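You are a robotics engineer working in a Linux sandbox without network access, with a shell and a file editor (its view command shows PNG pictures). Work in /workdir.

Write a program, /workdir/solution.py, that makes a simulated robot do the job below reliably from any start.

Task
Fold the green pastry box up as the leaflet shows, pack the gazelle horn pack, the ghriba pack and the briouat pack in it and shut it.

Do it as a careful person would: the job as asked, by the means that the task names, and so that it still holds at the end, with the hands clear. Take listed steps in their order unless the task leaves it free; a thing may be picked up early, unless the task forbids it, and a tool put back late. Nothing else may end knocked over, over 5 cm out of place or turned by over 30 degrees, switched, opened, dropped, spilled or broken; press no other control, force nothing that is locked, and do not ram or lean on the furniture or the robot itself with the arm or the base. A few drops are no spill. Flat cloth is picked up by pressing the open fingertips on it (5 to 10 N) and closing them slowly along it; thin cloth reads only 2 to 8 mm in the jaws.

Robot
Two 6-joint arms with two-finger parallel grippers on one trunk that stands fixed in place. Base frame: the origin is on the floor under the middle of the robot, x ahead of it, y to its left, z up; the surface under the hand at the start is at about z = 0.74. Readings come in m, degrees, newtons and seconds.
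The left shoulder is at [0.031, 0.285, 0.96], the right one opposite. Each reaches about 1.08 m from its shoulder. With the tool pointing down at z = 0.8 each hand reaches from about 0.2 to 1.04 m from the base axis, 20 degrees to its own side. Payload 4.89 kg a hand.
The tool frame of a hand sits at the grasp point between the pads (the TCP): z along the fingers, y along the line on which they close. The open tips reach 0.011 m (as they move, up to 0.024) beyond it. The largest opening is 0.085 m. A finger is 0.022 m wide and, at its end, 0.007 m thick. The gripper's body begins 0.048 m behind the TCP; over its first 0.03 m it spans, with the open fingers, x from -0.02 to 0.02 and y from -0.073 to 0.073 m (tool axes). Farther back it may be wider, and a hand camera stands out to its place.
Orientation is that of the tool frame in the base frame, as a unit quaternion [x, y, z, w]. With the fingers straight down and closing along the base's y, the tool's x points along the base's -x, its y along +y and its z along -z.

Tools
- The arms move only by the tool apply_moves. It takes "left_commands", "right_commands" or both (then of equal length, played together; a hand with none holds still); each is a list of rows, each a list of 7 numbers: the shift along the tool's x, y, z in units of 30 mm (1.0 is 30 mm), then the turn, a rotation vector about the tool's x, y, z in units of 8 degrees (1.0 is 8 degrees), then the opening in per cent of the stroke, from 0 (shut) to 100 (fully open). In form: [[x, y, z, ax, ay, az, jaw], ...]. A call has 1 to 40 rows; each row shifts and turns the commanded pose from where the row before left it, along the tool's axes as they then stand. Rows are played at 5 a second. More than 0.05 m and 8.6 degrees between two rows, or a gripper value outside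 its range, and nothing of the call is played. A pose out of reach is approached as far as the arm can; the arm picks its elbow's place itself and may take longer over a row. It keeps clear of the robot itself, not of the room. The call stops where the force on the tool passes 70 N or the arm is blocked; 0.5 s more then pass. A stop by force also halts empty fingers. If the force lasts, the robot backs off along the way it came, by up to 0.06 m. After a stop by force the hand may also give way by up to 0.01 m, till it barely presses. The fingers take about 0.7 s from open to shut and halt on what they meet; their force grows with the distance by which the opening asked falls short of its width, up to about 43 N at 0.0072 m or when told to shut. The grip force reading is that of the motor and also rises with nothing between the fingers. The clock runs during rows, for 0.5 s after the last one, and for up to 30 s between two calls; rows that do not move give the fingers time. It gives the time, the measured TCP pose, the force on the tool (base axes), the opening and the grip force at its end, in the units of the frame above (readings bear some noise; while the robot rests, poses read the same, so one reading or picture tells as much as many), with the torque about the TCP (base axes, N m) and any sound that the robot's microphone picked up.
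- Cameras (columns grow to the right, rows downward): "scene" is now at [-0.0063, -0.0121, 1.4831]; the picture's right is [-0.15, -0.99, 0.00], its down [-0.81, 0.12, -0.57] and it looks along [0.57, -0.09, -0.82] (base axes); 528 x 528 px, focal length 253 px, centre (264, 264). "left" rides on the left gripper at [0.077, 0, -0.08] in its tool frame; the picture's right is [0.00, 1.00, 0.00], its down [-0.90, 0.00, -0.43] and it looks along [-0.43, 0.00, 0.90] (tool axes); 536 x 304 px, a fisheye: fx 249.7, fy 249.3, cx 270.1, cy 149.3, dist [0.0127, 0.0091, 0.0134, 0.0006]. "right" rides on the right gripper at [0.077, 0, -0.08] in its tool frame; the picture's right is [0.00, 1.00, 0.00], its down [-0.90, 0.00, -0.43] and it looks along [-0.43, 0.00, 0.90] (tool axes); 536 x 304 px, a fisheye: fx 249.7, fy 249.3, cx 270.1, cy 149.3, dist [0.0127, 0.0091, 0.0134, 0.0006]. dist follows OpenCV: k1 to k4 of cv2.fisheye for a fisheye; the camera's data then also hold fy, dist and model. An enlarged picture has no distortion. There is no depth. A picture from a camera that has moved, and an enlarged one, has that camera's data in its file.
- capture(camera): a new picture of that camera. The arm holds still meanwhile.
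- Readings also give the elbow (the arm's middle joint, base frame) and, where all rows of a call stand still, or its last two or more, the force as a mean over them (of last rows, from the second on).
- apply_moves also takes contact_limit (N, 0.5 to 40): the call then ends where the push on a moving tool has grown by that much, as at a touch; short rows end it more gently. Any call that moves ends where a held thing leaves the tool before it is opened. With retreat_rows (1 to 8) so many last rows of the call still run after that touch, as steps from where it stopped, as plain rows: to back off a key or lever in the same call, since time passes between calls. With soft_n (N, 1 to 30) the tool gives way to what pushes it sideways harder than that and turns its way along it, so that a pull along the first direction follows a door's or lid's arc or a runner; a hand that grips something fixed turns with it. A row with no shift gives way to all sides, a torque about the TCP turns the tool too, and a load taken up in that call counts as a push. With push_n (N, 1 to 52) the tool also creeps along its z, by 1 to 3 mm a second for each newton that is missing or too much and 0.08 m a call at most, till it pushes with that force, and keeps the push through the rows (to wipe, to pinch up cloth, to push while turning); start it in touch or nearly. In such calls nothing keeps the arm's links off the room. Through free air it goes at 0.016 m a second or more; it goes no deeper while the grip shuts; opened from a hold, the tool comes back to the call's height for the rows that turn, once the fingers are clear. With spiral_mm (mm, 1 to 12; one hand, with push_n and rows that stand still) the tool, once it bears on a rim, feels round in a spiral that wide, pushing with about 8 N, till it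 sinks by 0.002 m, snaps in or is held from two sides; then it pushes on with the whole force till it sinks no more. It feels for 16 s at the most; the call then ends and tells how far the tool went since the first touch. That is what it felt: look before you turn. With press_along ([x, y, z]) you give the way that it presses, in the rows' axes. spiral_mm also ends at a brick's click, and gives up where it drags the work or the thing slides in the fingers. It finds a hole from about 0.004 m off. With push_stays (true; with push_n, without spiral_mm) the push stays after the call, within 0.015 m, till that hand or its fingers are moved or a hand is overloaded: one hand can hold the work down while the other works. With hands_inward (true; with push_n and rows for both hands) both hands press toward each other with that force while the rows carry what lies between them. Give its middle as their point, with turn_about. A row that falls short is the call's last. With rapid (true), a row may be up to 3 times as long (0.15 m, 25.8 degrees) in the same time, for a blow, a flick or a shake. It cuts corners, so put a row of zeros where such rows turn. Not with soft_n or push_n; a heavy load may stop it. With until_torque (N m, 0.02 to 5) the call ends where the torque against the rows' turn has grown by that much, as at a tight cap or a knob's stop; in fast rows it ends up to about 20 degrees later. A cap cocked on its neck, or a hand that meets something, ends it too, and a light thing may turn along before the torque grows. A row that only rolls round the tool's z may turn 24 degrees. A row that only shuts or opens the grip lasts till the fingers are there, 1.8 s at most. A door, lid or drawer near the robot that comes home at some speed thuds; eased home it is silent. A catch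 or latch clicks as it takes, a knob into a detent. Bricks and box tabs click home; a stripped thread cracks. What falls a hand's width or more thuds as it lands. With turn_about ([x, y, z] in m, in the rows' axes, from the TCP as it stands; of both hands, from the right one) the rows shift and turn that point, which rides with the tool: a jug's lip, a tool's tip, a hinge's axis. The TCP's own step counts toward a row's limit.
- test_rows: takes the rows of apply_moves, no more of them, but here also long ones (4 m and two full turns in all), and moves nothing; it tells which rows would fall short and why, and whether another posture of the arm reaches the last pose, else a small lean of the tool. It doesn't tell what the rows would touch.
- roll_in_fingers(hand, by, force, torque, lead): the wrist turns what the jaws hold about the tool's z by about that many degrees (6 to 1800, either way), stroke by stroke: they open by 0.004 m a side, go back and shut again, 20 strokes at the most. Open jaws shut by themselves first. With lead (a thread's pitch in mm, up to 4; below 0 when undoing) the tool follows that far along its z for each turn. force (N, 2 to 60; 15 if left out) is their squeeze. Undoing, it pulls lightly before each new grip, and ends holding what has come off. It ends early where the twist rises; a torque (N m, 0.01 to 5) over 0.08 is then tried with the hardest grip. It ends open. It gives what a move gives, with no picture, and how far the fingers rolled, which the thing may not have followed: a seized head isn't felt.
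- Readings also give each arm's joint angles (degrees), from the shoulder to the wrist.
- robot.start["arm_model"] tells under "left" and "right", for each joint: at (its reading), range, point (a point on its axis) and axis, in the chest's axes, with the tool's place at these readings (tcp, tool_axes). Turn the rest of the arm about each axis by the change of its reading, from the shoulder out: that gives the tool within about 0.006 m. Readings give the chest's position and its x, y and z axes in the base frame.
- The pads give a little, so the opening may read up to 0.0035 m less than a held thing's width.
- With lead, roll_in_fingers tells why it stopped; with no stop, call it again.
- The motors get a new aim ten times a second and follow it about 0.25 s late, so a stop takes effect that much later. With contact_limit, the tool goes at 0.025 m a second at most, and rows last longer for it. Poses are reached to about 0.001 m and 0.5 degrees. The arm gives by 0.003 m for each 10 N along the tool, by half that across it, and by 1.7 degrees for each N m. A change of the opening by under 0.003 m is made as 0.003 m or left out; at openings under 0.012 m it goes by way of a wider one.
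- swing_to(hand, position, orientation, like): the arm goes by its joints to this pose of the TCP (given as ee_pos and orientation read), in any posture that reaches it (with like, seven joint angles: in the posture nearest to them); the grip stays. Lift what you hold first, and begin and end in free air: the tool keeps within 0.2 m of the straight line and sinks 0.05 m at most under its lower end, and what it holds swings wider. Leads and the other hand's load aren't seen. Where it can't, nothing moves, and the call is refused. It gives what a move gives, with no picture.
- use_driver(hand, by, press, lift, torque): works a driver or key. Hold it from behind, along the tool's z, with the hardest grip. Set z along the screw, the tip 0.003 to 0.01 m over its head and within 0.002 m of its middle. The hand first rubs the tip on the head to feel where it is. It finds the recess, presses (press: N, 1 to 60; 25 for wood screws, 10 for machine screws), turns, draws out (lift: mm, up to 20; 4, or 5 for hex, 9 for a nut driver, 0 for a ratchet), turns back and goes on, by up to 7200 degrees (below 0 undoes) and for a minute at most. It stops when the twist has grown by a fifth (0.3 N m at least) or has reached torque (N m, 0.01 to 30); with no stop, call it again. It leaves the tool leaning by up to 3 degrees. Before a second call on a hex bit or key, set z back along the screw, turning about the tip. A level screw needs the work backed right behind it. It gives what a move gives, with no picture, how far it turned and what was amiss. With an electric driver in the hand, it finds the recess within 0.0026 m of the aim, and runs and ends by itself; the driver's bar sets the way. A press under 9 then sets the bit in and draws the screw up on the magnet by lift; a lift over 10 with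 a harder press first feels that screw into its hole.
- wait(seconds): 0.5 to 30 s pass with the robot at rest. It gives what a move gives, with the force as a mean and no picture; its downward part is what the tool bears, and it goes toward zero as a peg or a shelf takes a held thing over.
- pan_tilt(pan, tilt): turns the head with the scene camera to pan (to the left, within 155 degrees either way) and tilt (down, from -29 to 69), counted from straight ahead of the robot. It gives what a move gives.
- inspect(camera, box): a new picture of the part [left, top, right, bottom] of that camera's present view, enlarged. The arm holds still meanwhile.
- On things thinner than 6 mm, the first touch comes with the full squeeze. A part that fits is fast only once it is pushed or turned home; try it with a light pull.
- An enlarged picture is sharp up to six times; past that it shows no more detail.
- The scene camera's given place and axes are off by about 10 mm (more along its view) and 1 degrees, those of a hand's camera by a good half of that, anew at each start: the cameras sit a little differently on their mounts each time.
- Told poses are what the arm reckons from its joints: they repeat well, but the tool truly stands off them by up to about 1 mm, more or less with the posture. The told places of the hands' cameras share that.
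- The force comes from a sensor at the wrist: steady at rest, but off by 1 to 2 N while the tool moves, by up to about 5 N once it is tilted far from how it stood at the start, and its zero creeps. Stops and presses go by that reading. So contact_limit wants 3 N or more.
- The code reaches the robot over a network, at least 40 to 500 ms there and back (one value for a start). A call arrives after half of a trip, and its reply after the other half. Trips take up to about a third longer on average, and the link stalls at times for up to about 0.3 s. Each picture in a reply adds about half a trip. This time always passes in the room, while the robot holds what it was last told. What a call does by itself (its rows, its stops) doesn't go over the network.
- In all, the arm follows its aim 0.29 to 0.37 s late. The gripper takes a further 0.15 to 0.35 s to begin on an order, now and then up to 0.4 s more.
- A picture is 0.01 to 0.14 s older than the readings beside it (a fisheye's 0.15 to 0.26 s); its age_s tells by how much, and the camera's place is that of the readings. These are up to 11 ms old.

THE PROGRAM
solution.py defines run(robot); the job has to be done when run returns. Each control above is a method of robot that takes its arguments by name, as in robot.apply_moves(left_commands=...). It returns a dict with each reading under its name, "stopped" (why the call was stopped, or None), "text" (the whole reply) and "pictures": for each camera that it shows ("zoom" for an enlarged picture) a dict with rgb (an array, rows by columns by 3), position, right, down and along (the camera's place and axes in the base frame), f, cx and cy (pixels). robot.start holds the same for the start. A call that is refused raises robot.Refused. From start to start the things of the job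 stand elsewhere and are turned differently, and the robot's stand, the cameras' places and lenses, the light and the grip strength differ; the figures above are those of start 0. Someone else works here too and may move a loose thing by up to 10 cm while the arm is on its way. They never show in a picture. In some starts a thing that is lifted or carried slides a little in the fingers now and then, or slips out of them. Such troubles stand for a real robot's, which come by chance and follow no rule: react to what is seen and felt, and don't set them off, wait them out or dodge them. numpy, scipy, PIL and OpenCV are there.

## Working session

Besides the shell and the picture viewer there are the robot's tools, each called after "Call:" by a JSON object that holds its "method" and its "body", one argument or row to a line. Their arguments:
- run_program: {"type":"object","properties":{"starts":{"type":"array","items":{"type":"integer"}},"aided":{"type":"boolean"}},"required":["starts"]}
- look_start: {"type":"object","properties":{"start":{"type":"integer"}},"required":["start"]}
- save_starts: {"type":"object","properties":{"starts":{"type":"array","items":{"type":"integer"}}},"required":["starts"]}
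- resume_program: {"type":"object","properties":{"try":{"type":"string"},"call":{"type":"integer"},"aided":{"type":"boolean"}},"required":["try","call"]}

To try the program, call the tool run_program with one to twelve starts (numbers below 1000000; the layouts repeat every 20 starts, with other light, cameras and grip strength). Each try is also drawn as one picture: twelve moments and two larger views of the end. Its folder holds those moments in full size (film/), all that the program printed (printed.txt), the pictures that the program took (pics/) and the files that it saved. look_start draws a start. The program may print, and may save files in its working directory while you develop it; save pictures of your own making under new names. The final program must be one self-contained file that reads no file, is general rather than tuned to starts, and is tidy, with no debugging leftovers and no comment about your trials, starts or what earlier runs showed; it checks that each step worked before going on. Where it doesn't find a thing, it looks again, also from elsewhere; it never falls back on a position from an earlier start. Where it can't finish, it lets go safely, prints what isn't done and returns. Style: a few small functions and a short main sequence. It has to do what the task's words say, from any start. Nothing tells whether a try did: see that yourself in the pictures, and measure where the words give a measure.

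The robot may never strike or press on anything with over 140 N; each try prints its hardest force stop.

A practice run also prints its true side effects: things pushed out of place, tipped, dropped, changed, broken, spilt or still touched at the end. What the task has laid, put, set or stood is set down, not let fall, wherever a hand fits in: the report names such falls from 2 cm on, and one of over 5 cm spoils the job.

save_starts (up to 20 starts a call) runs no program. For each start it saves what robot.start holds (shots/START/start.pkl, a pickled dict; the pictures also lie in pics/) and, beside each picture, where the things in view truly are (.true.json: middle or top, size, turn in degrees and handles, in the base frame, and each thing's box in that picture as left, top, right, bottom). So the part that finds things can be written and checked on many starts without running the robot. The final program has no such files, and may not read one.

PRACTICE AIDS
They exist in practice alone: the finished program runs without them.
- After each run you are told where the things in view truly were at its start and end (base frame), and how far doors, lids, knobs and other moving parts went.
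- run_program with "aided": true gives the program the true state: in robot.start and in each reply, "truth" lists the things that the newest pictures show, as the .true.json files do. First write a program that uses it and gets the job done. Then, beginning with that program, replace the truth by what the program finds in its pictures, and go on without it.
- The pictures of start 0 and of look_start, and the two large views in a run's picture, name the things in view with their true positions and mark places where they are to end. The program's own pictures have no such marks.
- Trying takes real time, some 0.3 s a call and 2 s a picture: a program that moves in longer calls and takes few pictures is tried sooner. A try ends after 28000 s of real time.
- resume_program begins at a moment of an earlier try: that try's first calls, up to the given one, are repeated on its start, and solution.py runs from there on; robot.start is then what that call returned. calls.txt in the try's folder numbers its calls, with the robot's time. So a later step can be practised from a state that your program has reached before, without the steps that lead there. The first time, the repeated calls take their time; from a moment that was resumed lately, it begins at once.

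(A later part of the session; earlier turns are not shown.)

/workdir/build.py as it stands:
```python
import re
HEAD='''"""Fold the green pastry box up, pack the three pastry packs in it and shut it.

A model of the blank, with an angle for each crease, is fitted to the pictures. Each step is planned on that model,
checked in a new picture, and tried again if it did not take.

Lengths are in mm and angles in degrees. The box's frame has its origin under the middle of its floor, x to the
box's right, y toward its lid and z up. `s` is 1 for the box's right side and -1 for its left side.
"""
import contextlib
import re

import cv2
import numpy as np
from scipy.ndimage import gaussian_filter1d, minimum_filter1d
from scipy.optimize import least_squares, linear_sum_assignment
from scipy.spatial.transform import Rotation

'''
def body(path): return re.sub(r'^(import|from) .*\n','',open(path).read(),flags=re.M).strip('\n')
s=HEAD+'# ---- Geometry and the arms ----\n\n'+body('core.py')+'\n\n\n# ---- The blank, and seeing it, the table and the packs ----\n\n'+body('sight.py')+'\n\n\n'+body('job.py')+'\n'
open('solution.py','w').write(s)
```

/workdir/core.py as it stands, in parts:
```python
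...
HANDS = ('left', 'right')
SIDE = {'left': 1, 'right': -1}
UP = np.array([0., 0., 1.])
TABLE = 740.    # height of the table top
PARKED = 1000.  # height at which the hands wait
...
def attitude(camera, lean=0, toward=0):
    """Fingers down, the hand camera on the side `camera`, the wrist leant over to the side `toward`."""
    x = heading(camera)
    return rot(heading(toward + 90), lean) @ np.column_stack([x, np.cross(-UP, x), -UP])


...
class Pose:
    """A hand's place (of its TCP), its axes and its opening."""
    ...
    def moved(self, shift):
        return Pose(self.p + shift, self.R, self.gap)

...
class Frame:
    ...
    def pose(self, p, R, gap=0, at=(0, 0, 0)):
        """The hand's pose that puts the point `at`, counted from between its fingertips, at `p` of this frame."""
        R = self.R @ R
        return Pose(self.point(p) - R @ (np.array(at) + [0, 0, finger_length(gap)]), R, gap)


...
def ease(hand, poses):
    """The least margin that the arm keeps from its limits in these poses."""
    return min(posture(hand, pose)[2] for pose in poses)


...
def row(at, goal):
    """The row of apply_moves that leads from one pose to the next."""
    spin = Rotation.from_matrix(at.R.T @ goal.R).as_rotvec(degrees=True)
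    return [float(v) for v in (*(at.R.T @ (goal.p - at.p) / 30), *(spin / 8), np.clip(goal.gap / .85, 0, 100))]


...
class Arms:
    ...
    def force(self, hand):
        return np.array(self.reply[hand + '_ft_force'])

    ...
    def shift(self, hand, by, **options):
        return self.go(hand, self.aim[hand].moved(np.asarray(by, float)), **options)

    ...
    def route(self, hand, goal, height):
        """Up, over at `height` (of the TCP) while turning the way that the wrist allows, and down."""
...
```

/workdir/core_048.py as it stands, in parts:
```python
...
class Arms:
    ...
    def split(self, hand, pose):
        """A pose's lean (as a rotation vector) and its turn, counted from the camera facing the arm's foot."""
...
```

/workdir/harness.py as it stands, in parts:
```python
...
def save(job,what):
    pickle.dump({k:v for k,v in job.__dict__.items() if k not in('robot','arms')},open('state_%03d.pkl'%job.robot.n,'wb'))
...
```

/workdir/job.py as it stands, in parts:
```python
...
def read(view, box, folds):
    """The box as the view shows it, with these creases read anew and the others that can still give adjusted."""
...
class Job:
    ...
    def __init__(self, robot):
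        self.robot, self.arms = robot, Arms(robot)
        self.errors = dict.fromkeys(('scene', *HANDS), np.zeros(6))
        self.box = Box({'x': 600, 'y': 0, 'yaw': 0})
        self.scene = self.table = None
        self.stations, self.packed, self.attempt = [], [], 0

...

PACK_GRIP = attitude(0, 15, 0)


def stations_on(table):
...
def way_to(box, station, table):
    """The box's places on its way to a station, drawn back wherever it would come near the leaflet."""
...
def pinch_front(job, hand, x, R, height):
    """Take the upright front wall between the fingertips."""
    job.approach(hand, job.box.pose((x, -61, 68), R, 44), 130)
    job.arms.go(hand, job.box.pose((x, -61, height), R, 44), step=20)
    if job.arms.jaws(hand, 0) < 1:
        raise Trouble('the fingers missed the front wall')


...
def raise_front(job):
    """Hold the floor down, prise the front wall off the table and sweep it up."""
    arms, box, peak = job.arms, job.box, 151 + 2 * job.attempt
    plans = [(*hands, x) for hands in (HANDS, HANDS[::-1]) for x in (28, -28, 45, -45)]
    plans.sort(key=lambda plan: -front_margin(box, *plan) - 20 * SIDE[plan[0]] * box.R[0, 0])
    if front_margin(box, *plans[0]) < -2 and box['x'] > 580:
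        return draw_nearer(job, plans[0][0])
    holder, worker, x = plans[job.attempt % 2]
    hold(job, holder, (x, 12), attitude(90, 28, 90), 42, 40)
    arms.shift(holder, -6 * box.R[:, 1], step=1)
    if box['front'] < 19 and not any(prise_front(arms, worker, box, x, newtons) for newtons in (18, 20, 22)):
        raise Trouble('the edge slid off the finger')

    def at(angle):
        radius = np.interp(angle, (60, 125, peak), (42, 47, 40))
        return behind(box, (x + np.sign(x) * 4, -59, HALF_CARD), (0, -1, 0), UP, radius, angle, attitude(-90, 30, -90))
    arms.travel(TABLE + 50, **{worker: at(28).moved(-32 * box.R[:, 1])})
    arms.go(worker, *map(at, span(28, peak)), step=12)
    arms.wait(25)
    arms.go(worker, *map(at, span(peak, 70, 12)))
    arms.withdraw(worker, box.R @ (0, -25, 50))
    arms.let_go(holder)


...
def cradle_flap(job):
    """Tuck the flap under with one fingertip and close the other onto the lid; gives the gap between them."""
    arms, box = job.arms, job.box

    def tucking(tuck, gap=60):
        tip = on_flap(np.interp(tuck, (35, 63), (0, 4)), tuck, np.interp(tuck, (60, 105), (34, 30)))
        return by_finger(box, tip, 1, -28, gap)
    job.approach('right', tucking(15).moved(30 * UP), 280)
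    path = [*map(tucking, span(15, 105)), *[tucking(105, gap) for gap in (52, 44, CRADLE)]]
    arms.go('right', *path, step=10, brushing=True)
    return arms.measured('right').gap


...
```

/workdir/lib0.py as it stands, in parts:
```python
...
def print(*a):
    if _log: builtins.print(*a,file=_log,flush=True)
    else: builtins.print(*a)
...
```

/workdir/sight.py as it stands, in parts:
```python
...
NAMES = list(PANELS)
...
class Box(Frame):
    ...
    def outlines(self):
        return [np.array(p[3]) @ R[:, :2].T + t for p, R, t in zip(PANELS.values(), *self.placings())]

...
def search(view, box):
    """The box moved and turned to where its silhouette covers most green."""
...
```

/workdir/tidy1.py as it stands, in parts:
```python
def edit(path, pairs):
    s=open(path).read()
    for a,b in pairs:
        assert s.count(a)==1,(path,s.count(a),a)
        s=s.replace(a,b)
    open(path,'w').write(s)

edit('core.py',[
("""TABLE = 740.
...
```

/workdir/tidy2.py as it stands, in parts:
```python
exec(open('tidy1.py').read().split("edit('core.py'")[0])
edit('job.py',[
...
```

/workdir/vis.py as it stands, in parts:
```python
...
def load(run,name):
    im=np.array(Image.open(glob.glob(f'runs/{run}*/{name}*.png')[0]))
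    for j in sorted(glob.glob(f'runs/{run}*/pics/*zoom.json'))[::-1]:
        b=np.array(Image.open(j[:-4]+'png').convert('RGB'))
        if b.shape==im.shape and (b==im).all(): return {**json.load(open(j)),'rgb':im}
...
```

View /workdir/pics/ends.png

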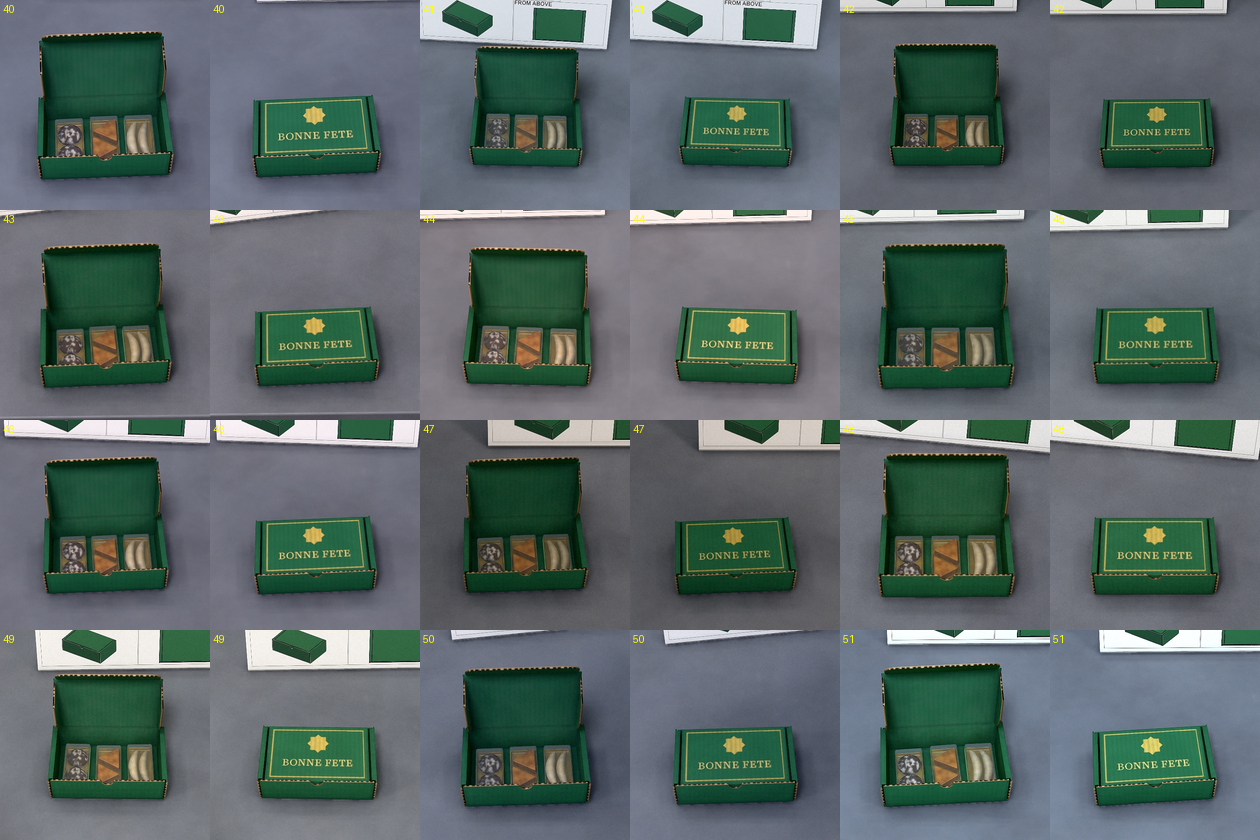

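```bash
cd /workdir && sed -n '425,475p' runs/065_start45/calls.txt | tr '\n' ';' | sed 's/ s / /g;s/apply_moves/m/g'; echo; ls runs/065_start45/pics | grep png | awk -F_ '$1>455' | tr '\n' ' '; echo; for s in 43 45; do sed -n '20,75p' runs/065_start$s/calls.txt | tr '\n' ';' | sed 's/ s / /g;s/apply_moves/m/g'; echo;  ls runs/065_start$s/pics | grep png | awk -F_ '$1<100 && $1>20' | tr '\n' ' '; echo; done; grep -v "^[0-9]* [0-9.]* s [a-z_]*$" runs/065_start48/calls.txt | head
```

```text
425 896.8 inspect;426 900.4 m;427 901.2 m;428 901.3 inspect;429 902.7 m;430 904.6 m;431 906.7 m;432 908.0 m;433 909.6 m;434 913.7 m;435 914.6 m;436 915.7 pan_tilt;437 917.2 wait;438 917.3 capture;439 917.5 inspect;440 917.8 inspect;441 918.0 inspect;442 921.6 m;443 922.5 m;444 923.6 wait;445 923.6 capture;446 925.2 m;447 926.9 m;448 929.1 m;449 930.4 m;450 932.9 m;451 934.1 m;452 935.4 m;453 938.3 m;454 939.4 m;455 939.4 inspect;456 939.8 inspect;457 943.3 m;458 944.2 m;459 944.3 inspect;460 945.7 m;461 947.5 m;462 950.0 m;463 951.3 m;464 953.0 m;465 957.1 m;466 958.0 m;467 959.0 pan_tilt;468 960.6 wait;469 960.7 capture;470 960.9 inspect;471 961.0 inspect;472 961.2 inspect;473 963.9 m;474 964.7 m;475 965.8 wait;
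456_left.png 463_zoom.png 471_zoom.png 472_zoom.png 473_zoom.png 476_zoom.png 487_scene.png 488_zoom.png 489_zoom.png 490_zoom.png 494_right.png 504_zoom.png 505_zoom.png 508_zoom.png 518_scene.png 519_zoom.png 520_zoom.png 521_zoom.png 525_right.png 531_zoom.png 539_zoom.png 540_zoom.png 543_zoom.png 558_zoom.png 
20 35.7 m;21 36.6 m;22 37.7 wait;23 37.8 capture;24 41.9 m;25 42.8 m;26 44.9 pan_tilt;27 46.6 wait;28 46.7 capture;29 46.9 inspect;30 48.1 pan_tilt;31 49.7 wait;32 49.9 capture;33 50.0 inspect;34 50.2 inspect;35 50.5 inspect;36 53.1 m;37 54.0 m;38 55.1 wait;39 55.2 capture;40 56.8 m;41 58.5 m;42 59.8 m;43 61.1 m;44 63.8 m;45 64.7 m;46 65.8 pan_tilt;47 67.4 wait;48 67.5 capture;49 67.7 inspect;50 67.9 inspect;51 68.1 inspect;52 70.7 m;53 71.6 m;54 72.8 wait;55 72.8 capture;56 74.4 m;57 76.1 m;58 77.6 m;59 78.9 m;60 81.6 m;61 82.5 m;62 84.4 m;63 85.7 m;64 87.0 m;65 90.5 m;66 91.5 m;67 92.6 pan_tilt;68 94.2 wait;69 94.2 capture;70 94.5 inspect;71 94.7 inspect;72 94.9 inspect;73 98.5 m;74 99.6 wait;75 99.7 capture;
024_right.png 029_right.png 035_scene.png 036_zoom.png 039_scene.png 040_zoom.png 041_zoom.png 042_zoom.png 047_left.png 058_scene.png 059_zoom.png 060_zoom.png 061_zoom.png 066_left.png 083_scene.png 084_zoom.png 085_zoom.png 086_zoom.png 090_right.png 
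20 35.6 m;21 36.5 m;22 37.6 wait;23 37.6 capture;24 41.4 m;25 42.2 m;26 44.3 pan_tilt;27 45.8 wait;28 45.9 capture;29 46.0 inspect;30 47.3 pan_tilt;31 48.9 wait;32 49.0 capture;33 49.1 inspect;34 49.3 inspect;35 49.5 inspect;36 52.3 m;37 53.2 m;38 54.2 wait;39 54.3 capture;40 55.9 m;41 57.6 m;42 59.6 m;43 60.9 m;44 62.8 m;45 63.7 m;46 65.6 m;47 66.8 m;48 68.1 m;49 71.0 m;50 71.9 m;51 73.0 pan_tilt;52 74.6 wait;53 74.7 capture;54 74.8 inspect;55 75.0 inspect;56 75.2 inspect;57 78.0 m;58 78.9 m;59 79.9 wait;60 80.0 capture;61 81.6 m;62 83.1 m;63 84.6 m;64 85.9 m;65 88.8 m;66 89.7 m;67 90.7 pan_tilt;68 92.3 wait;69 92.4 capture;70 92.6 inspect;71 92.8 inspect;72 93.0 inspect;73 95.8 m;74 96.7 m;75 97.8 wait;
024_right.png 029_right.png 035_scene.png 036_zoom.png 039_scene.png 040_zoom.png 041_zoom.png 042_zoom.png 047_left.png 064_scene.png 065_zoom.png 066_zoom.png 067_zoom.png 072_right.png 083_scene.png 084_zoom.png 085_zoom.png 086_zoom.png 091_right.png 
```

```bash
cd /workdir && python3 - <<'E'
from PIL import Image
def crop(f,b=None,s=None):
    p=Image.open(f).convert('RGB')
    if b: p=p.crop(b)
    return p.resize(s,Image.LANCZOS)
im=Image.new('RGB',(1260,480))
for r,(d,a,h,b) in enumerate((('43','039_scene','047_left','058_scene'),('45','064_scene','072_right','083_scene'))):
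    P='runs/065_start%s/pics/'%d
    im.paste(crop(P+a+'.png',(90,140,440,340),(420,240)),(0,r*240)); im.paste(crop(P+h+'.png',None,(420,240)),(420,r*240)); im.paste(crop(P+b+'.png',(90,140,440,340),(420,240)),(840,r*240))
im.save('pics/m.png')
E
```

```text
(no output)
```

View /workdir/pics/m.png

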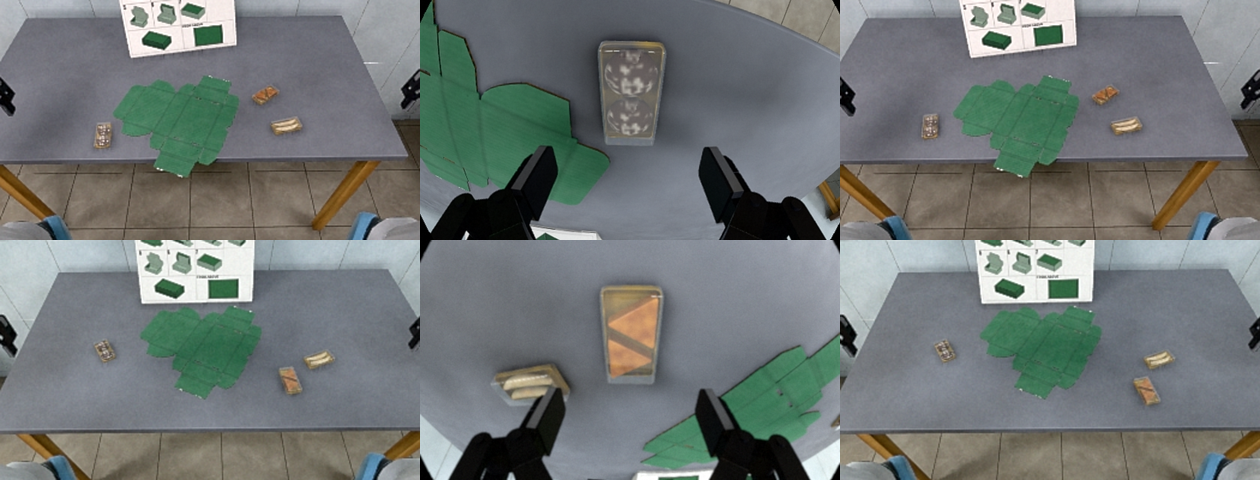

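```bash
cd /workdir && for s in 30 21 20 5; do echo == $s; n=$(grep -m1 "front wall @" runs/064_start$s/log.txt | awk '{print $NF}'); grep -m1 "err" runs/064_start$s/log.txt | cut -c1-70; awk -v n=$n '$1>n+3 && $1<n+16' runs/064_start$s/trace.txt | sed 's/apply //;s/  */ /g' | cut -c1-150; done
```

```text
== 30
 110 t158 r127 a1.00 (581,68,146.0) err -0.7 0.9 -0.4 FW=-0
100 t140 r [658.8 88.4 780.4] F[-0.5 -0.1 0.6] g0.0 
101 t143 r [659.4 88.9 766.7] F[-3.4 -3. 11. ] g0.0 
102 t147 r [551. 89.1 766.7] F[ 4.9 0.1 12.2] g0.0 
103 t148 r [548.5 89.2 820.9] F[0.4 0.6 0.4] g0.0 
104 t152 r [ 440.3 -479.5 1002.1] F[ 0.2 -0.1 0. ] g0.0 
105 t153 r [ 440.5 -480.5 1000.1] F[ 0.6 0. -0.1] g0.0 
107 pan_t t156 
108 wait t158 l [440.2 479.6 999.9] F[ 0.1 -0.1 -0.5] g68.0 r [ 440.4 -480.5 1000.1] F[ 0.8 0.3 -0.3] g0.0 
111 t164 r [593.2 32.9 805.3] F[ 1.1 -0.6 0.8] g40.0 
== 21
 92 t157 r117 a1.00 (535,151,-120.1) err 0.1 -0.0 -0.4 FW=0/0
79 t130 r [577.2 178. 776.6] F[-0.5 -0.4 -0.8] g40.0 
80 t134 r [577.7 178.9 766.9] F[-8.4 -3. 42.2] g42.8 
81 t136 r [577.3 179.2 767. ] F[ 3.8 -10.1 37.8] g42.8 
82 t139 l [446.2 254.2 770.5] F[-0.1 0.3 0.7] g0.0 r [577.2 179.3 767. ] F[ 3.8 -9.5 37.1] g42.8 
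83 t140 l [445.9 253.7 769.6] F[-0.4 0.1 0.1] g0.0 r [577.2 179.3 767. ] F[ 3.5 -9.6 37.7] g42.8 
84 t142 l [445.9 253.9 764.1] F[-0.7 1.7 4.2] g0.0 r [577.2 179.4 767. ] F[ 3.9 -9.3 37.3] g42.8 
85 t143 l [449.5 251.8 764. ] F[0.5 1. 2.4] g0.0 r [578. 180. 767.8] F[-1.3 -1.8 3.4] g40.5 stopped in row 4 (left hand): the force on the tool passed
86 t145 l [449.4 251.7 764.4] F[0. 0.2 1.2] g14.0 r [578.1 180. 767.9] F[-1.1 -2.5 2.9] g40.5 
87 t146 l [449.2 251.6 823.9] F[ 0.2 0.5 -0.4] g14.0 r [578.1 180.1 767.9] F[-0.7 -2.2 2.7] g40.0 
88 t148 l [449.4 251.6 823.8] F[-0.2 0.9 -0.4] g14.0 r [578. 180.1 766. ] F[-0.4 -0.1 0. ] g54.5 
89 t149 l [449.4 251.6 823.8] F[ 0.2 0.7 -0.3] g14.0 r [589.3 173.2 822.9] F[-0.1 -0.6 -1. ] g54.5 
90 t156 l [440.8 480.8 999.4] F[-0.1 0.1 0.4] g14.0 r [ 440.3 -480.6 1001. ] F[0.1 0.4 0.3] g54.5 
== 20
 80 t152 r134 a1.00 (665,-108,-82.6) err 0.0 0.7 -0.1 FW=88
61 t87 l [681. -59.5 775.9] F[-1.8 0.8 1. ] g40.0 
62 t90 l [681.3 -60.4 766.9] F[-11.7 2.9 41. ] g42.4 
63 t92 l [680.9 -60.3 766.9] F[ 2.8 3.5 37.4] g42.8 
64 t96 l [680.8 -60. 766.9] F[ 2.6 4.1 37.5] g42.8 r [530.7 -78.8 770.5] F[ 0.1 -0.2 0. ] g0.0 
65 t97 l [680.8 -60. 766.9] F[ 2.8 4.3 37.3] g42.8 r [531.1 -79.5 770.9] F[-0.1 -0.5 -0.4] g0.0 
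66 t99 l [680.8 -60. 766.9] F[ 2.5 4.3 37.2] g42.8 r [531.6 -79.6 764. ] F[1. 0.3 1.1] g0.0 
67 t102 l [680.8 -60. 766.9] F[ 3.7 4.2 36.5] g42.8 r [537.1 -78.9 763.9] F[-17.8 -4.7 6.2] g0.0 
68 t104 l [680.9 -60. 766.9] F[ 3.5 4.5 36.9] g42.8 r [560.2 -75.9 808.9] F[-10.5 -3.1 7.5] g0.0 
69 t105 l [680.9 -60. 766.9] F[ 2.8 4.6 37.3] g42.8 r [533.6 -79.7 806.9] F[ 0.3 -0.8 -0.2] g0.0 
70 t107 l [680.8 -60. 766.9] F[ 2.9 4.9 37.2] g42.8 r [513.7 -77.8 772.2] F[-1.2 -0.8 0.4] g0.0 
71 t108 l [680.8 -60. 766.9] F[ 2.6 4.1 37.4] g42.8 r [514.1 -77.8 772.3] F[-1.4 -0.7 0.3] g0.0 
72 t112 l [680.8 -60. 766.9] F[ 3.2 4. 36.6] g42.8 r [621.9 -63.1 790.9] F[-2.2 -1.9 15.3] g0.0 
== 5
 120 t198 r173 a1.00 (688,-23,-26.1) err 0.5 0.7 -0.1 FW=88
101 t136 l [722.4 -13.5 776.5] F[1.8 0. 0.3] g40.0 
102 t138 l [723.5 -14. 766.7] F[-5.9 -1. 41.7] g42.4 
103 t140 l [723.6 -14.5 766.6] F[-0.1 12.6 40.7] g43.2 
104 t144 l [723.5 -14.8 766.5] F[ 0.2 10.7 41.1] g42.8 r [ 655.1 -150.7 768.8] F[-0.3 0.3 0.4] g0.0 
105 t145 l [723.5 -14.8 766.5] F[ 0.2 10.6 41.3] g42.8 r [ 655.2 -151.1 769.7] F[-0.3 0.3 0.1] g0.0 
106 t147 l [723.5 -14.9 766.5] F[ 0.6 10.2 40.5] g42.8 r [ 655.4 -150.7 764.4] F[-1.2 -0.7 4.4] g0.0 
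107 t150 l [723.4 -14.9 766.5] F[ 1. 10.6 40.2] g42.8 r [ 659.1 -144.5 764.6] F[ -9.9 -15.2 9.2] g0.0 
108 t151 l [723.5 -14.9 766.5] F[ 1. 10.2 40.2] g42.8 r [ 669.7 -123.5 809.6] F[ -6. -10.7 11. ] g0.0 
109 t152 l [723.5 -14.9 766.5] F[ 0.5 11.2 41.1] g42.8 r [ 656.5 -147.6 805.7] F[0. 0.2 0.5] g0.0 
110 t154 l [723.6 -15. 766.5] F[ 0.2 10.9 41.3] g42.8 r [ 652. -166.7 772.8] F[0.3 1. 0.2] g0.0 
111 t155 l [723.5 -15. 766.5] F[ 0.7 10.1 40.9] g42.8 r [ 652.4 -166.5 772.5] F[0.3 0.8 0.1] g0.0 
112 t160 l [723.5 -15.1 766.5] F[ 1.5 9.7 40.1] g42.8 r [700.7 -68.6 791.3] F[-1.5 -0.4 16.2] g0.0 
```

```bash
cd /workdir && cat > forces.py <<'E'
import re,sys,glob,numpy as np
for d in sorted(glob.glob('runs/%s_start*'%sys.argv[1])):
    n=int(re.search(r'front wall @ (\d+)',open(d+'/log.txt').read())[1]); out=[]
    for l in open(d+'/trace.txt'):
        k=int(l.split()[0]) if l.split() and l.split()[0].isdigit() else 0
        if n+4<k<n+13:
            F=[np.linalg.norm([float(v) for v in f.split()]) for f in re.findall(r'F\[([^\]]*)\]',l)]
            out.append('/'.join('%.0f'%f for f in F)+('!' if 'stopped' in l else ''))
    print(d.split('_')[1],*out)
E
python3 forces.py 064; python3 forces.py 060
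```

```text
start11 42 46 45/0 45/1 45/3 45/18 44/14 45/1
start16 41 42 1/42 0/42 4/42 19/41 14/41 0/41
start20 43 38 38/0 38/1 38/2 37/19 37/13 38/1
start21 43 39 1/38 0/39 5/39 3/4! 1/4 1/4
start29 43 40 40/0 41/0 40/3 40/18 40/15 40/0
start30 12 13 1 0 1  1/1
start32 43 45 44/0 44/0 43/4 44/19 44/11 44/0
start34 43 39 39/1 39/0 39/3 39/19 39/15 39/1
start35 43 38 1/38 0/38 4/38 20/37 13/37 1/37
start37 44 41 40/1 40/1 40/3 40/16 40/15 41/1
start5 42 43 42/1 43/0 42/5 42/20 41/16 43/1
start6 43 44 1/44 1/43 3/43 22/43 16/42 0/43
start0 1 1 1
start12 41 47 45/0 46/0 45/4 46/19 45/11 45/0
start14 43 38 38/1 38/0 38/1 37/19 37/13 38/0
start17 42 42 41/1 40/1 40/4 39/19 40/17 41/0
start19 41 41 41/1 41/0 41/2 40/18 40/15 41/1
start2 42 43 1/43 1/42 0/42 20/42 11/42 1/42
start3 44 44 44/1 44/0 44/1 43/20 43/14 45/1
start7 42 40 40/1 40/1 40/4 39/20 39/15 40/1
```

```bash
cd /workdir && awk '$1>=110 && $1<=135' runs/064_start30/trace.txt | sed 's/apply //;s/  */ /g' | cut -c1-170; sed -n '90,135p' runs/065_start50/calls.txt | tr '\n' ';' | sed 's/ s / /g;s/apply_moves/m/g'; echo; grep -h "STOP" runs/06*/log.txt runs/05[5-9]*/log.txt | cut -c1-110
```

```text
111 t164 r [593.2 32.9 805.3] F[ 1.1 -0.6 0.8] g40.0 
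112 t164 r [592.2 33.6 805.3] F[ 0.7 -0.6 0.4] g40.0 
114 t166 r [592.3 34. 776.8] F[ 0.5 -0.1 0.1] g40.0 
115 t169 r [592.2 33.6 766.9] F[-6. -5.4 41.9] g42.0 
116 t171 r [593.8 34.7 767.9] F[-1.8 -1.2 4.7] g39.3 stopped in row 6 (right hand): the force on the tool passed its limit at 70 N (the readings are from after the stop);
117 t172 r [593.7 34.8 768.3] F[-0.8 -0.5 0.5] g53.5 
118 t174 r [585.7 22.6 822. ] F[-0.2 -0.4 0.2] g53.5 
119 t178 r [ 440.6 -479.3 1001.9] F[-0.2 -0.1 -0.5] g53.5 
120 t179 r [ 441. -480.2 999.9] F[-0.4 -0.5 0.3] g53.5 
122 t184 r [548.4 64.9 802.2] F[ 0.7 -0.4 0.8] g40.5 
123 t185 r [547.2 65.4 805.1] F[-0.4 -1.1 0.2] g40.5 
125 t186 r [547.4 65.4 776.6] F[-0.5 -0.5 0.7] g40.5 
126 t190 r [548.6 66.7 766.2] F[-3.7 -2.3 38.8] g42.8 
127 t192 r [549.5 67.8 766. ] F[-10.9 -13.7 40.7] g43.2 
128 t198 l [632.4 191.8 770. ] F[ 0.2 0.1 -0.3] g0.0 r [549.9 68.8 766.1] F[ -9.6 -11.8 40.1] g43.2 
129 t198 l [632.4 191.9 769.8] F[ 0.2 0.2 -0.3] g0.0 r [549.9 68.8 766.1] F[ -9.9 -10.6 40.1] g43.2 
130 t200 l [632.1 192.1 763.3] F[-1.2 0.8 1.8] g0.0 r [550.1 68.9 766.1] F[ -9.4 -10.4 39.6] g43.2 
131 t203 l [629.5 187.8 763.6] F[ 8.7 14. 0.7] g0.0 r [550.2 68.9 766.1] F[-10. -11.2 40.4] g43.2 
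132 t205 l [614.7 166.6 807.3] F[4.2 5.5 2.5] g0.0 r [550.2 68.9 766.1] F[ -9.2 -10.3 39.7] g43.2 
133 t206 l [631. 189.9 805.7] F[ 0. -0.3 -0.5] g0.0 r [550.2 69. 766.1] F[ -9.6 -10.8 40. ] g43.2 
134 t208 l [636.9 207.4 772.2] F[ 1.2 0.5 -0.4] g0.0 r [550.3 69.1 766.1] F[-10.1 -10.3 40.4] g43.2 
135 t209 l [637.4 207.3 773. ] F[ 1.5 0.6 -0.5] g0.0 r [550.3 69.1 766.1] F[ -8.6 -10.2 39.7] g43.2 
90 135.6 m;91 136.6 m;92 137.8 pan_tilt;93 139.4 wait;94 139.5 capture;95 139.8 inspect;96 140.0 inspect;97 140.2 inspect;98 140.5 inspect;99 144.7 m;100 145.7 m;101 145.9 inspect;102 147.2 m;103 150.9 m;104 153.3 m;105 155.2 m;106 156.5 m;107 160.9 m;108 161.9 m;109 162.0 inspect;110 167.1 m;111 168.2 m;112 168.3 inspect;113 169.6 m;114 172.6 m;115 174.8 m;116 176.6 m;117 178.0 m;118 182.3 m;119 183.3 m;120 183.5 inspect;121 189.0 m;122 190.0 m;123 190.1 inspect;124 191.4 m;125 194.4 m;126 197.0 m;127 204.2 m;128 205.1 m;129 207.6 m;130 210.8 m;131 212.4 m;132 213.6 m;133 216.4 m;134 218.0 m;135 222.6 m;
   STOP 293 stopped in row 6 (left hand): the force on the tool passed its limit at 70 N (the readings are fro
   STOP 378 stopped in row 6 (left hand): the force on the tool passed its limit at 70 N (the readings are fro
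   STOP 396 stopped in row 1 (right hand): the force on the tool passed its limit at 70 N (the readings are fr
   STOP 85 stopped in row 4 (left hand): the force on the tool passed its limit at 70 N (the readings are from
   STOP 116 stopped in row 6 (right hand): the force on the tool passed its limit at 70 N (the readings are fr
```

```bash
cd /workdir && grep -B3 -A3 "box has moved" runs/064_start29/log.txt runs/060_start19/log.txt | cut -d: -f2- | sed 's/runs[^ ]*txt.//' | cut -c1-150; grep -l "box has moved" runs/*/log.txt; grep -c . runs/065_start49/calls.txt; python3 - <<'E'
import glob
from PIL import Image,ImageDraw
fs=[f for f in sorted(glob.glob('/workdir/runs/065_start49/pics/*scene.png'))]
print([f.split('/')[-1][:3] for f in fs])
fs=fs[4:16]
im=Image.new('RGB',(1280,540))
for i,f in enumerate(fs):
    p=Image.open(f).convert('RGB').crop((104,150,424,330)); ImageDraw.Draw(p).text((3,3),f.split('/')[-1][:3],fill=(255,0,0)); im.paste(p,(i%4*320,i//4*180))
im.save('/workdir/pics/m.png')
E
```

```text
in right ears @ 155
   packs ghr(646,389) gaz(552,-353) bri(678,-364)
   check 165 (580,-83,-0.1) err 29.9 120.5 -18.6 BW=89/121
  > folding in the right ears: the box has moved
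   measure 0.11 170 !box(590,-227,741,18,t0) BW=88 FW=87 LBE=-13 LFE=-14 RFE=-14
 174 t343 r334 a1.00 (590,-227,18.2) err 0.2 -0.0 -0.2 RFE=-14/-14 RBE=-13
   packs ghr(646,389) bri(678,-364) gaz(557,-365)
--
in right ears @ 153
   packs ghr(400,361) gaz(452,-352) bri(717,-261)
   check 163 (538,-84,-0.0) err -5.8 94.0 -3.0 BW=89/130 RFE=-15/-10
  > folding in the right ears: the box has moved
   measure 0.21 168 !box(548,-204,741,6,t0) BW=89 FW=87 LBE=-14 LFE=-13 RFE=-10
   measure 0.64 172 !box(548,-204,741,6,t0) BW=89 FW=87 LBE=-14 LFE=-13 RFE=-10
 176 t358 r392 a0.99 (549,-205,5.4) err 1.0 -0.7 -0.3 RFE=-10/-10 RBE=-15
runs/051_start18/log.txt
runs/060_start19/log.txt
runs/064_start29/log.txt
505
['000', '006', '037', '041', '064', '087', '123', '188', '203', '207', '230', '426', '448', '476', '513']
```

View /workdir/pics/m.png

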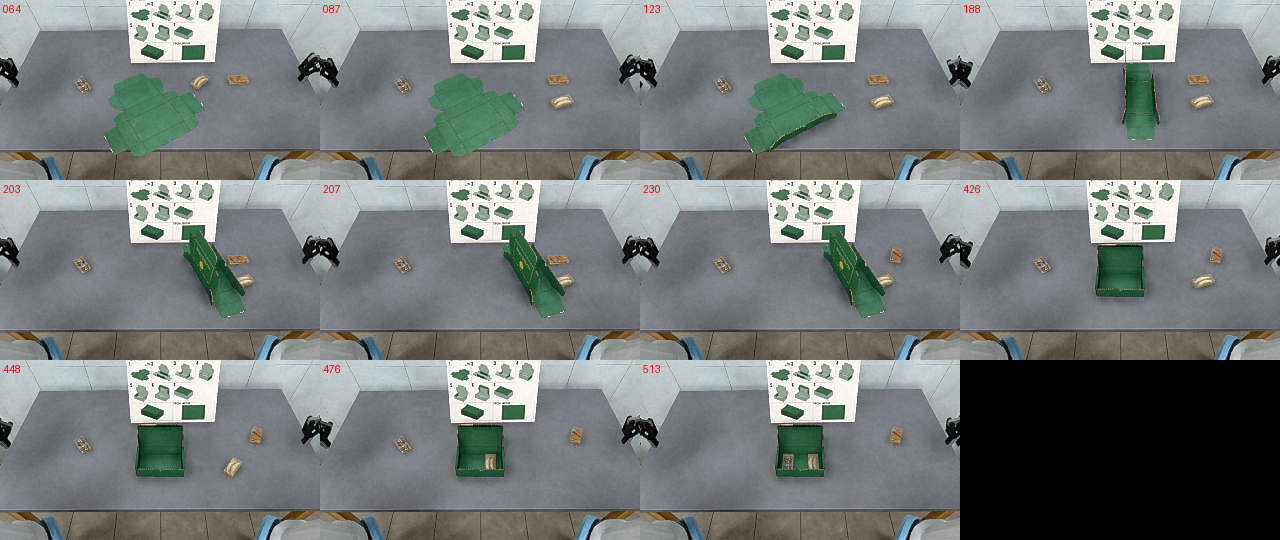

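```bash
cd /workdir && awk '$1>=163 && $1<=168' runs/064_start29/trace.txt | sed 's/apply //;s/  */ /g' | cut -c1-150; python3 - <<'E'
import pickle,numpy as np
from job import *
S=pickle.load(open('runs/064_start29/state_155.pkl','rb')); box=S['box']; print(box.o,box.yaw,box['back'],[ (s.o,s.yaw) for s in S['stations']])
top=box.outlines()[NAMES.index('flap')]; print('flap',top.min(0).round(),top.max(0).round())
class A(Arms):
    def __init__(s): s.aim={h:Pose((440,480*SIDE[h],PARKED),attitude(180),44) for h in HANDS}
way=way_to(box,S['stations'][0],S['table'])
for hand in HANDS:
  for x,c in ((45,180),(-45,0)):
    print(hand,x,'ease %.0f'%ease(hand,[t.pose((x,-61,29),attitude(c)) for t in [box,*way]]))
for p in A().route('left',box.pose((45,-61,68),attitude(180),44),TABLE+130): print((p.p-20*UP).round(),end=' ')
E
echo; cat > moved.py <<'E'
import re,sys,glob
for d in sorted(glob.glob('runs/%s_start*'%sys.argv[1])):
    last=None; what=''; out=[]
    for l in open(d+'/log.txt'):
        if ' @ ' in l: what=l.split(' @')[0]
        m=re.search(r'a\d\.\d\d \((-?\d+),(-?\d+),(-?[\d.]+)\)',l)
        if m:
            p=[float(v) for v in m.groups()]
            if last and (abs(p[0]-last[0])>9 or abs(p[1]-last[1])>9 or abs(p[2]-last[2])>4) and abs(p[2]-last[2])<30: out.append('%s(%d,%d,%d)'%(what[:14],*[a-b for a,b in zip(p,last)]))
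            last=p
    print(d.split('_')[1],*out)
E
python3 moved.py 064
```

```text
163 t328 l [ 626.6 -143.7 829.9] F[-0.4 1. -0.1] g44.0 
164 t329 l [ 625. -143.8 830.5] F[-0.2 1.3 -0.1] g44.0 
166 t331 l [ 624.7 -143.8 830.7] F[-0.3 1.2 -0.4] g58.0 
167 t332 l [ 624.8 -143.7 890.6] F[-0.7 0.1 -1. ] g58.0 
168 t337 l [440.6 479.7 999.2] F[-0.1 0.6 -0.2] g58.0 
[580.1658124  -83.31699757 740.        ] -0.09974501021126561 88.65316742165231 [(array([540.,   0., 740.]), -90)]
flap [497. -21. 909.] [663. -19. 955.]
left 45 ease 59
left -45 ease -3
right 45 ease 57
right -45 ease 11
[440. 480. 980.] [452. 438. 971.] [465. 397. 963.] [477. 355. 954.] [489. 313. 945.] [502. 272. 937.] [514. 230. 928.] [526. 189. 919.] [539. 147. 911.] [551. 105. 902.] [563.  64. 893.] [576.  22. 885.] [588. -20. 876.] [600. -61. 867.] [ 613. -103.  859.] [ 625. -144.  850.] [ 625. -144.  810.] 
start11 back wall(-41,47,0)
start16
start20
start21
start29 in right ears(10,-144,18)
start30
start32
start34
start35
start37
start5 back wall(-87,-61,26)
start6
```

```bash
cd /workdir && cat > tidy3.py <<'E'
exec(open('tidy1.py').read().split("edit('core.py'")[0])
edit('job.py',[
("""PACK_GRIP = attitude(0, 15, 0)
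""","""PACK_GRIP = attitude(0, 15, 0)
OVER_LID = 280  # height at which a hand clears the upright lid
"""),
("job.box.pose((x, -61, 68), R, 44), 130)","job.box.pose((x, -61, 68), R, 44), OVER_LID)"),
("tucking(15).moved(30 * UP), 280)","tucking(15).moved(30 * UP), OVER_LID)"),
("""    arms.shift(holder, -6 * box.R[:, 1], step=1)
""","""    bracing = np.clip((9 - arms.force(holder) @ box.R[:, 1]) / 2.3, 0, 6)
    arms.shift(holder, -bracing * box.R[:, 1], step=1)
"""),
])
E
python3 tidy3.py && python3 build.py
python3 - <<'E'
# how near do all free-air routes of the station work come to the upright lid? (tips and a 60 mm body cylinder)
import re,glob,numpy as np
print(open('runs/064_start5/log.txt').read()[:1500])
E
```

```text
   packs ghr(574,258) bri(540,-236) gaz(625,-342)
   packs ghr(668,357) bri(540,-236) gaz(625,-342)
   packs ghr(668,357) bri(502,-353) gaz(625,-342)
   packs ghr(668,357) gaz(606,-424) bri(502,-353)
front wall @ 97
 120 t198 r173 a1.00 (688,-23,-26.1) err 0.5 0.7 -0.1 FW=88
back wall @ 120
   packs ghr(668,357) gaz(606,-424) bri(502,-353)
 159 t256 r239 a0.99 (601,-84,-0.0) err 1.3 -0.0 0.0 BW=12
 177 t324 r318 a0.93 (601,-85,-0.0) err 1.0 0.3 0.0 BW=87
in right ears @ 177
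   packs ghr(668,357) gaz(606,-424) bri(502,-353)
 216 t421 r422 a0.99 (579,0,-89.2) err 0.6 0.5 0.4 RFE=89 RBE=88
in left ears @ 216
 236 t495 r501 a0.99 (580,0,-89.2) err -0.1 0.6 0.3 LFE=90 LBE=89
right wall over @ 236
 247 t517 r528 a1.00 (578,0,-88.7) err -0.1 -0.0 0.2 ROW=23
 271 t586 r602 a0.98 (579,-1,-89.0) err 0.1 -1.1 -0.1 ROW=89
left wall over @ 271
 282 t607 r628 a0.99 (578,-2,-88.9) err 0.8 1.0 0.6 LOW=23
 306 t675 r708 a0.96 (579,-2,-88.8) err 1.1 1.1 0.2 LOW=88
right wing @ 306
 321 t719 r755 a0.98 (580,-2,-88.5) err 0.9 1.1 0.5 RLW=92
left wing @ 321
 336 t762 r799 a0.98 (581,-2,-88.2) err 0.9 0.3 0.8 LLW=90
flap @ 336
 356 t811 r848 a0.97 (581,-1,-88.3) err -0.2 1.2 0.7 TF=42
gazelle horn pack @ 356
   count 0.00
   packs ghr(668,357) gaz(606,-424) bri(502,-353)
   count 0.98 gaz[42.  1. 12.] y0 t0
ghriba pack @ 384
   count 0.98 gaz[42.  1. 12.] y0 t0
   packs ghr(668,357) bri(502,-353)
   count 1.96 gaz[42.  2. 12.] y0 t0 ghr[-43.   1.  12.] y0 t0
briouat pack @ 411
   count 1.96 gaz[42
```

```bash
cd /workdir && cat > packmoves.py <<'E'
import re,sys,glob,numpy as np
for d in sorted(glob.glob('runs/%s_start*'%sys.argv[1])):
    last={}; out=[]; what='start'
    for l in open(d+'/log.txt'):
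        if ' @ ' in l: what=l.split(' @')[0][:9]
        if l.startswith('  >'): out.append('['+l.split(':')[1][1:22]+']')
        if l.startswith('   packs'):
            now={k:np.array([int(x),int(y)]) for k,x,y in re.findall(r'(\w+)\((-?\d+),(-?\d+)\)',l)}
            for k in now:
                if k in last and np.linalg.norm(now[k]-last[k])>3: out.append('%s:%s%s'%(what,k,tuple(int(v) for v in now[k]-last[k])))
            last.update(now)
    print(d.split('_')[1],*out)
E
sed -i 's/if l.startswith(.  >.):/if l.startswith("  >") and ":" in l:/' packmoves.py; python3 packmoves.py 064; python3 packmoves.py 060
```

```text
start11 start:ghr(-21, 222) start:gaz(12, -43) [the pack has moved
] ghriba pa:ghr(-7, 97) [stopped in row 3 (lef]
start16 start:ghr(44, 77) start:gaz(-7, -85)
start20 start:ghr(165, 17)
start21 start:bri(0, -43) start:gaz(75, -238) [stopped in row 4 (lef]
start29 start:ghr(11, 84) start:gaz(-116, -167) [the box has moved
] in right :gaz(5, -12) in right :bri(23, -90) gazelle h:gaz(-4, 11)
start30 start:bri(83, -90) start:gaz(-35, -68) start:ghr(2, 110) [stopped in row 6 (rig]
start32 [the pack has moved
] start:gaz(-21, 71) start:gaz(58, -175) start:bri(-2, -191)
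start34 start:ghr(47, -26) start:gaz(-83, -30)
start35 start:ghr(58, 84) start:bri(7, -34)
start37 start:ghr(114, 159) [the pack has moved
] gazelle h:gaz(-35, -39)
start5 start:ghr(94, 99) start:bri(-38, -117) start:gaz(-19, -82)
start6 start:ghr(9, 70) start:gaz(-10, -92)
start0 start:ghr(166, 19) [left hand out of reac] [left hand out of reac]
start12 start:gaz(36, -104) start:bri(0, -190) [right hand out of rea] [right hand out of rea]
start14 start:gaz(-81, -30) start:ghr(34, -3) [stopped in row 6 (lef] [rolling the right wal]
start17 start:ghr(114, 161) [left hand out of reac] [left hand out of reac]
start19 start:gaz(0, -155) start:bri(161, -105) [the box has moved
] in right :bri(7, -19) in right :bri(24, -52) [stopped in row 6 (lef] gazelle h:gaz(1, -3)
start2 start:gaz(-5, -92) start:bri(14, -108)
start3 start:ghr(-8, 110) start:gaz(-5, -104) start:bri(77, -66) [left hand out of reac]
start7 start:ghr(106, 105)
```

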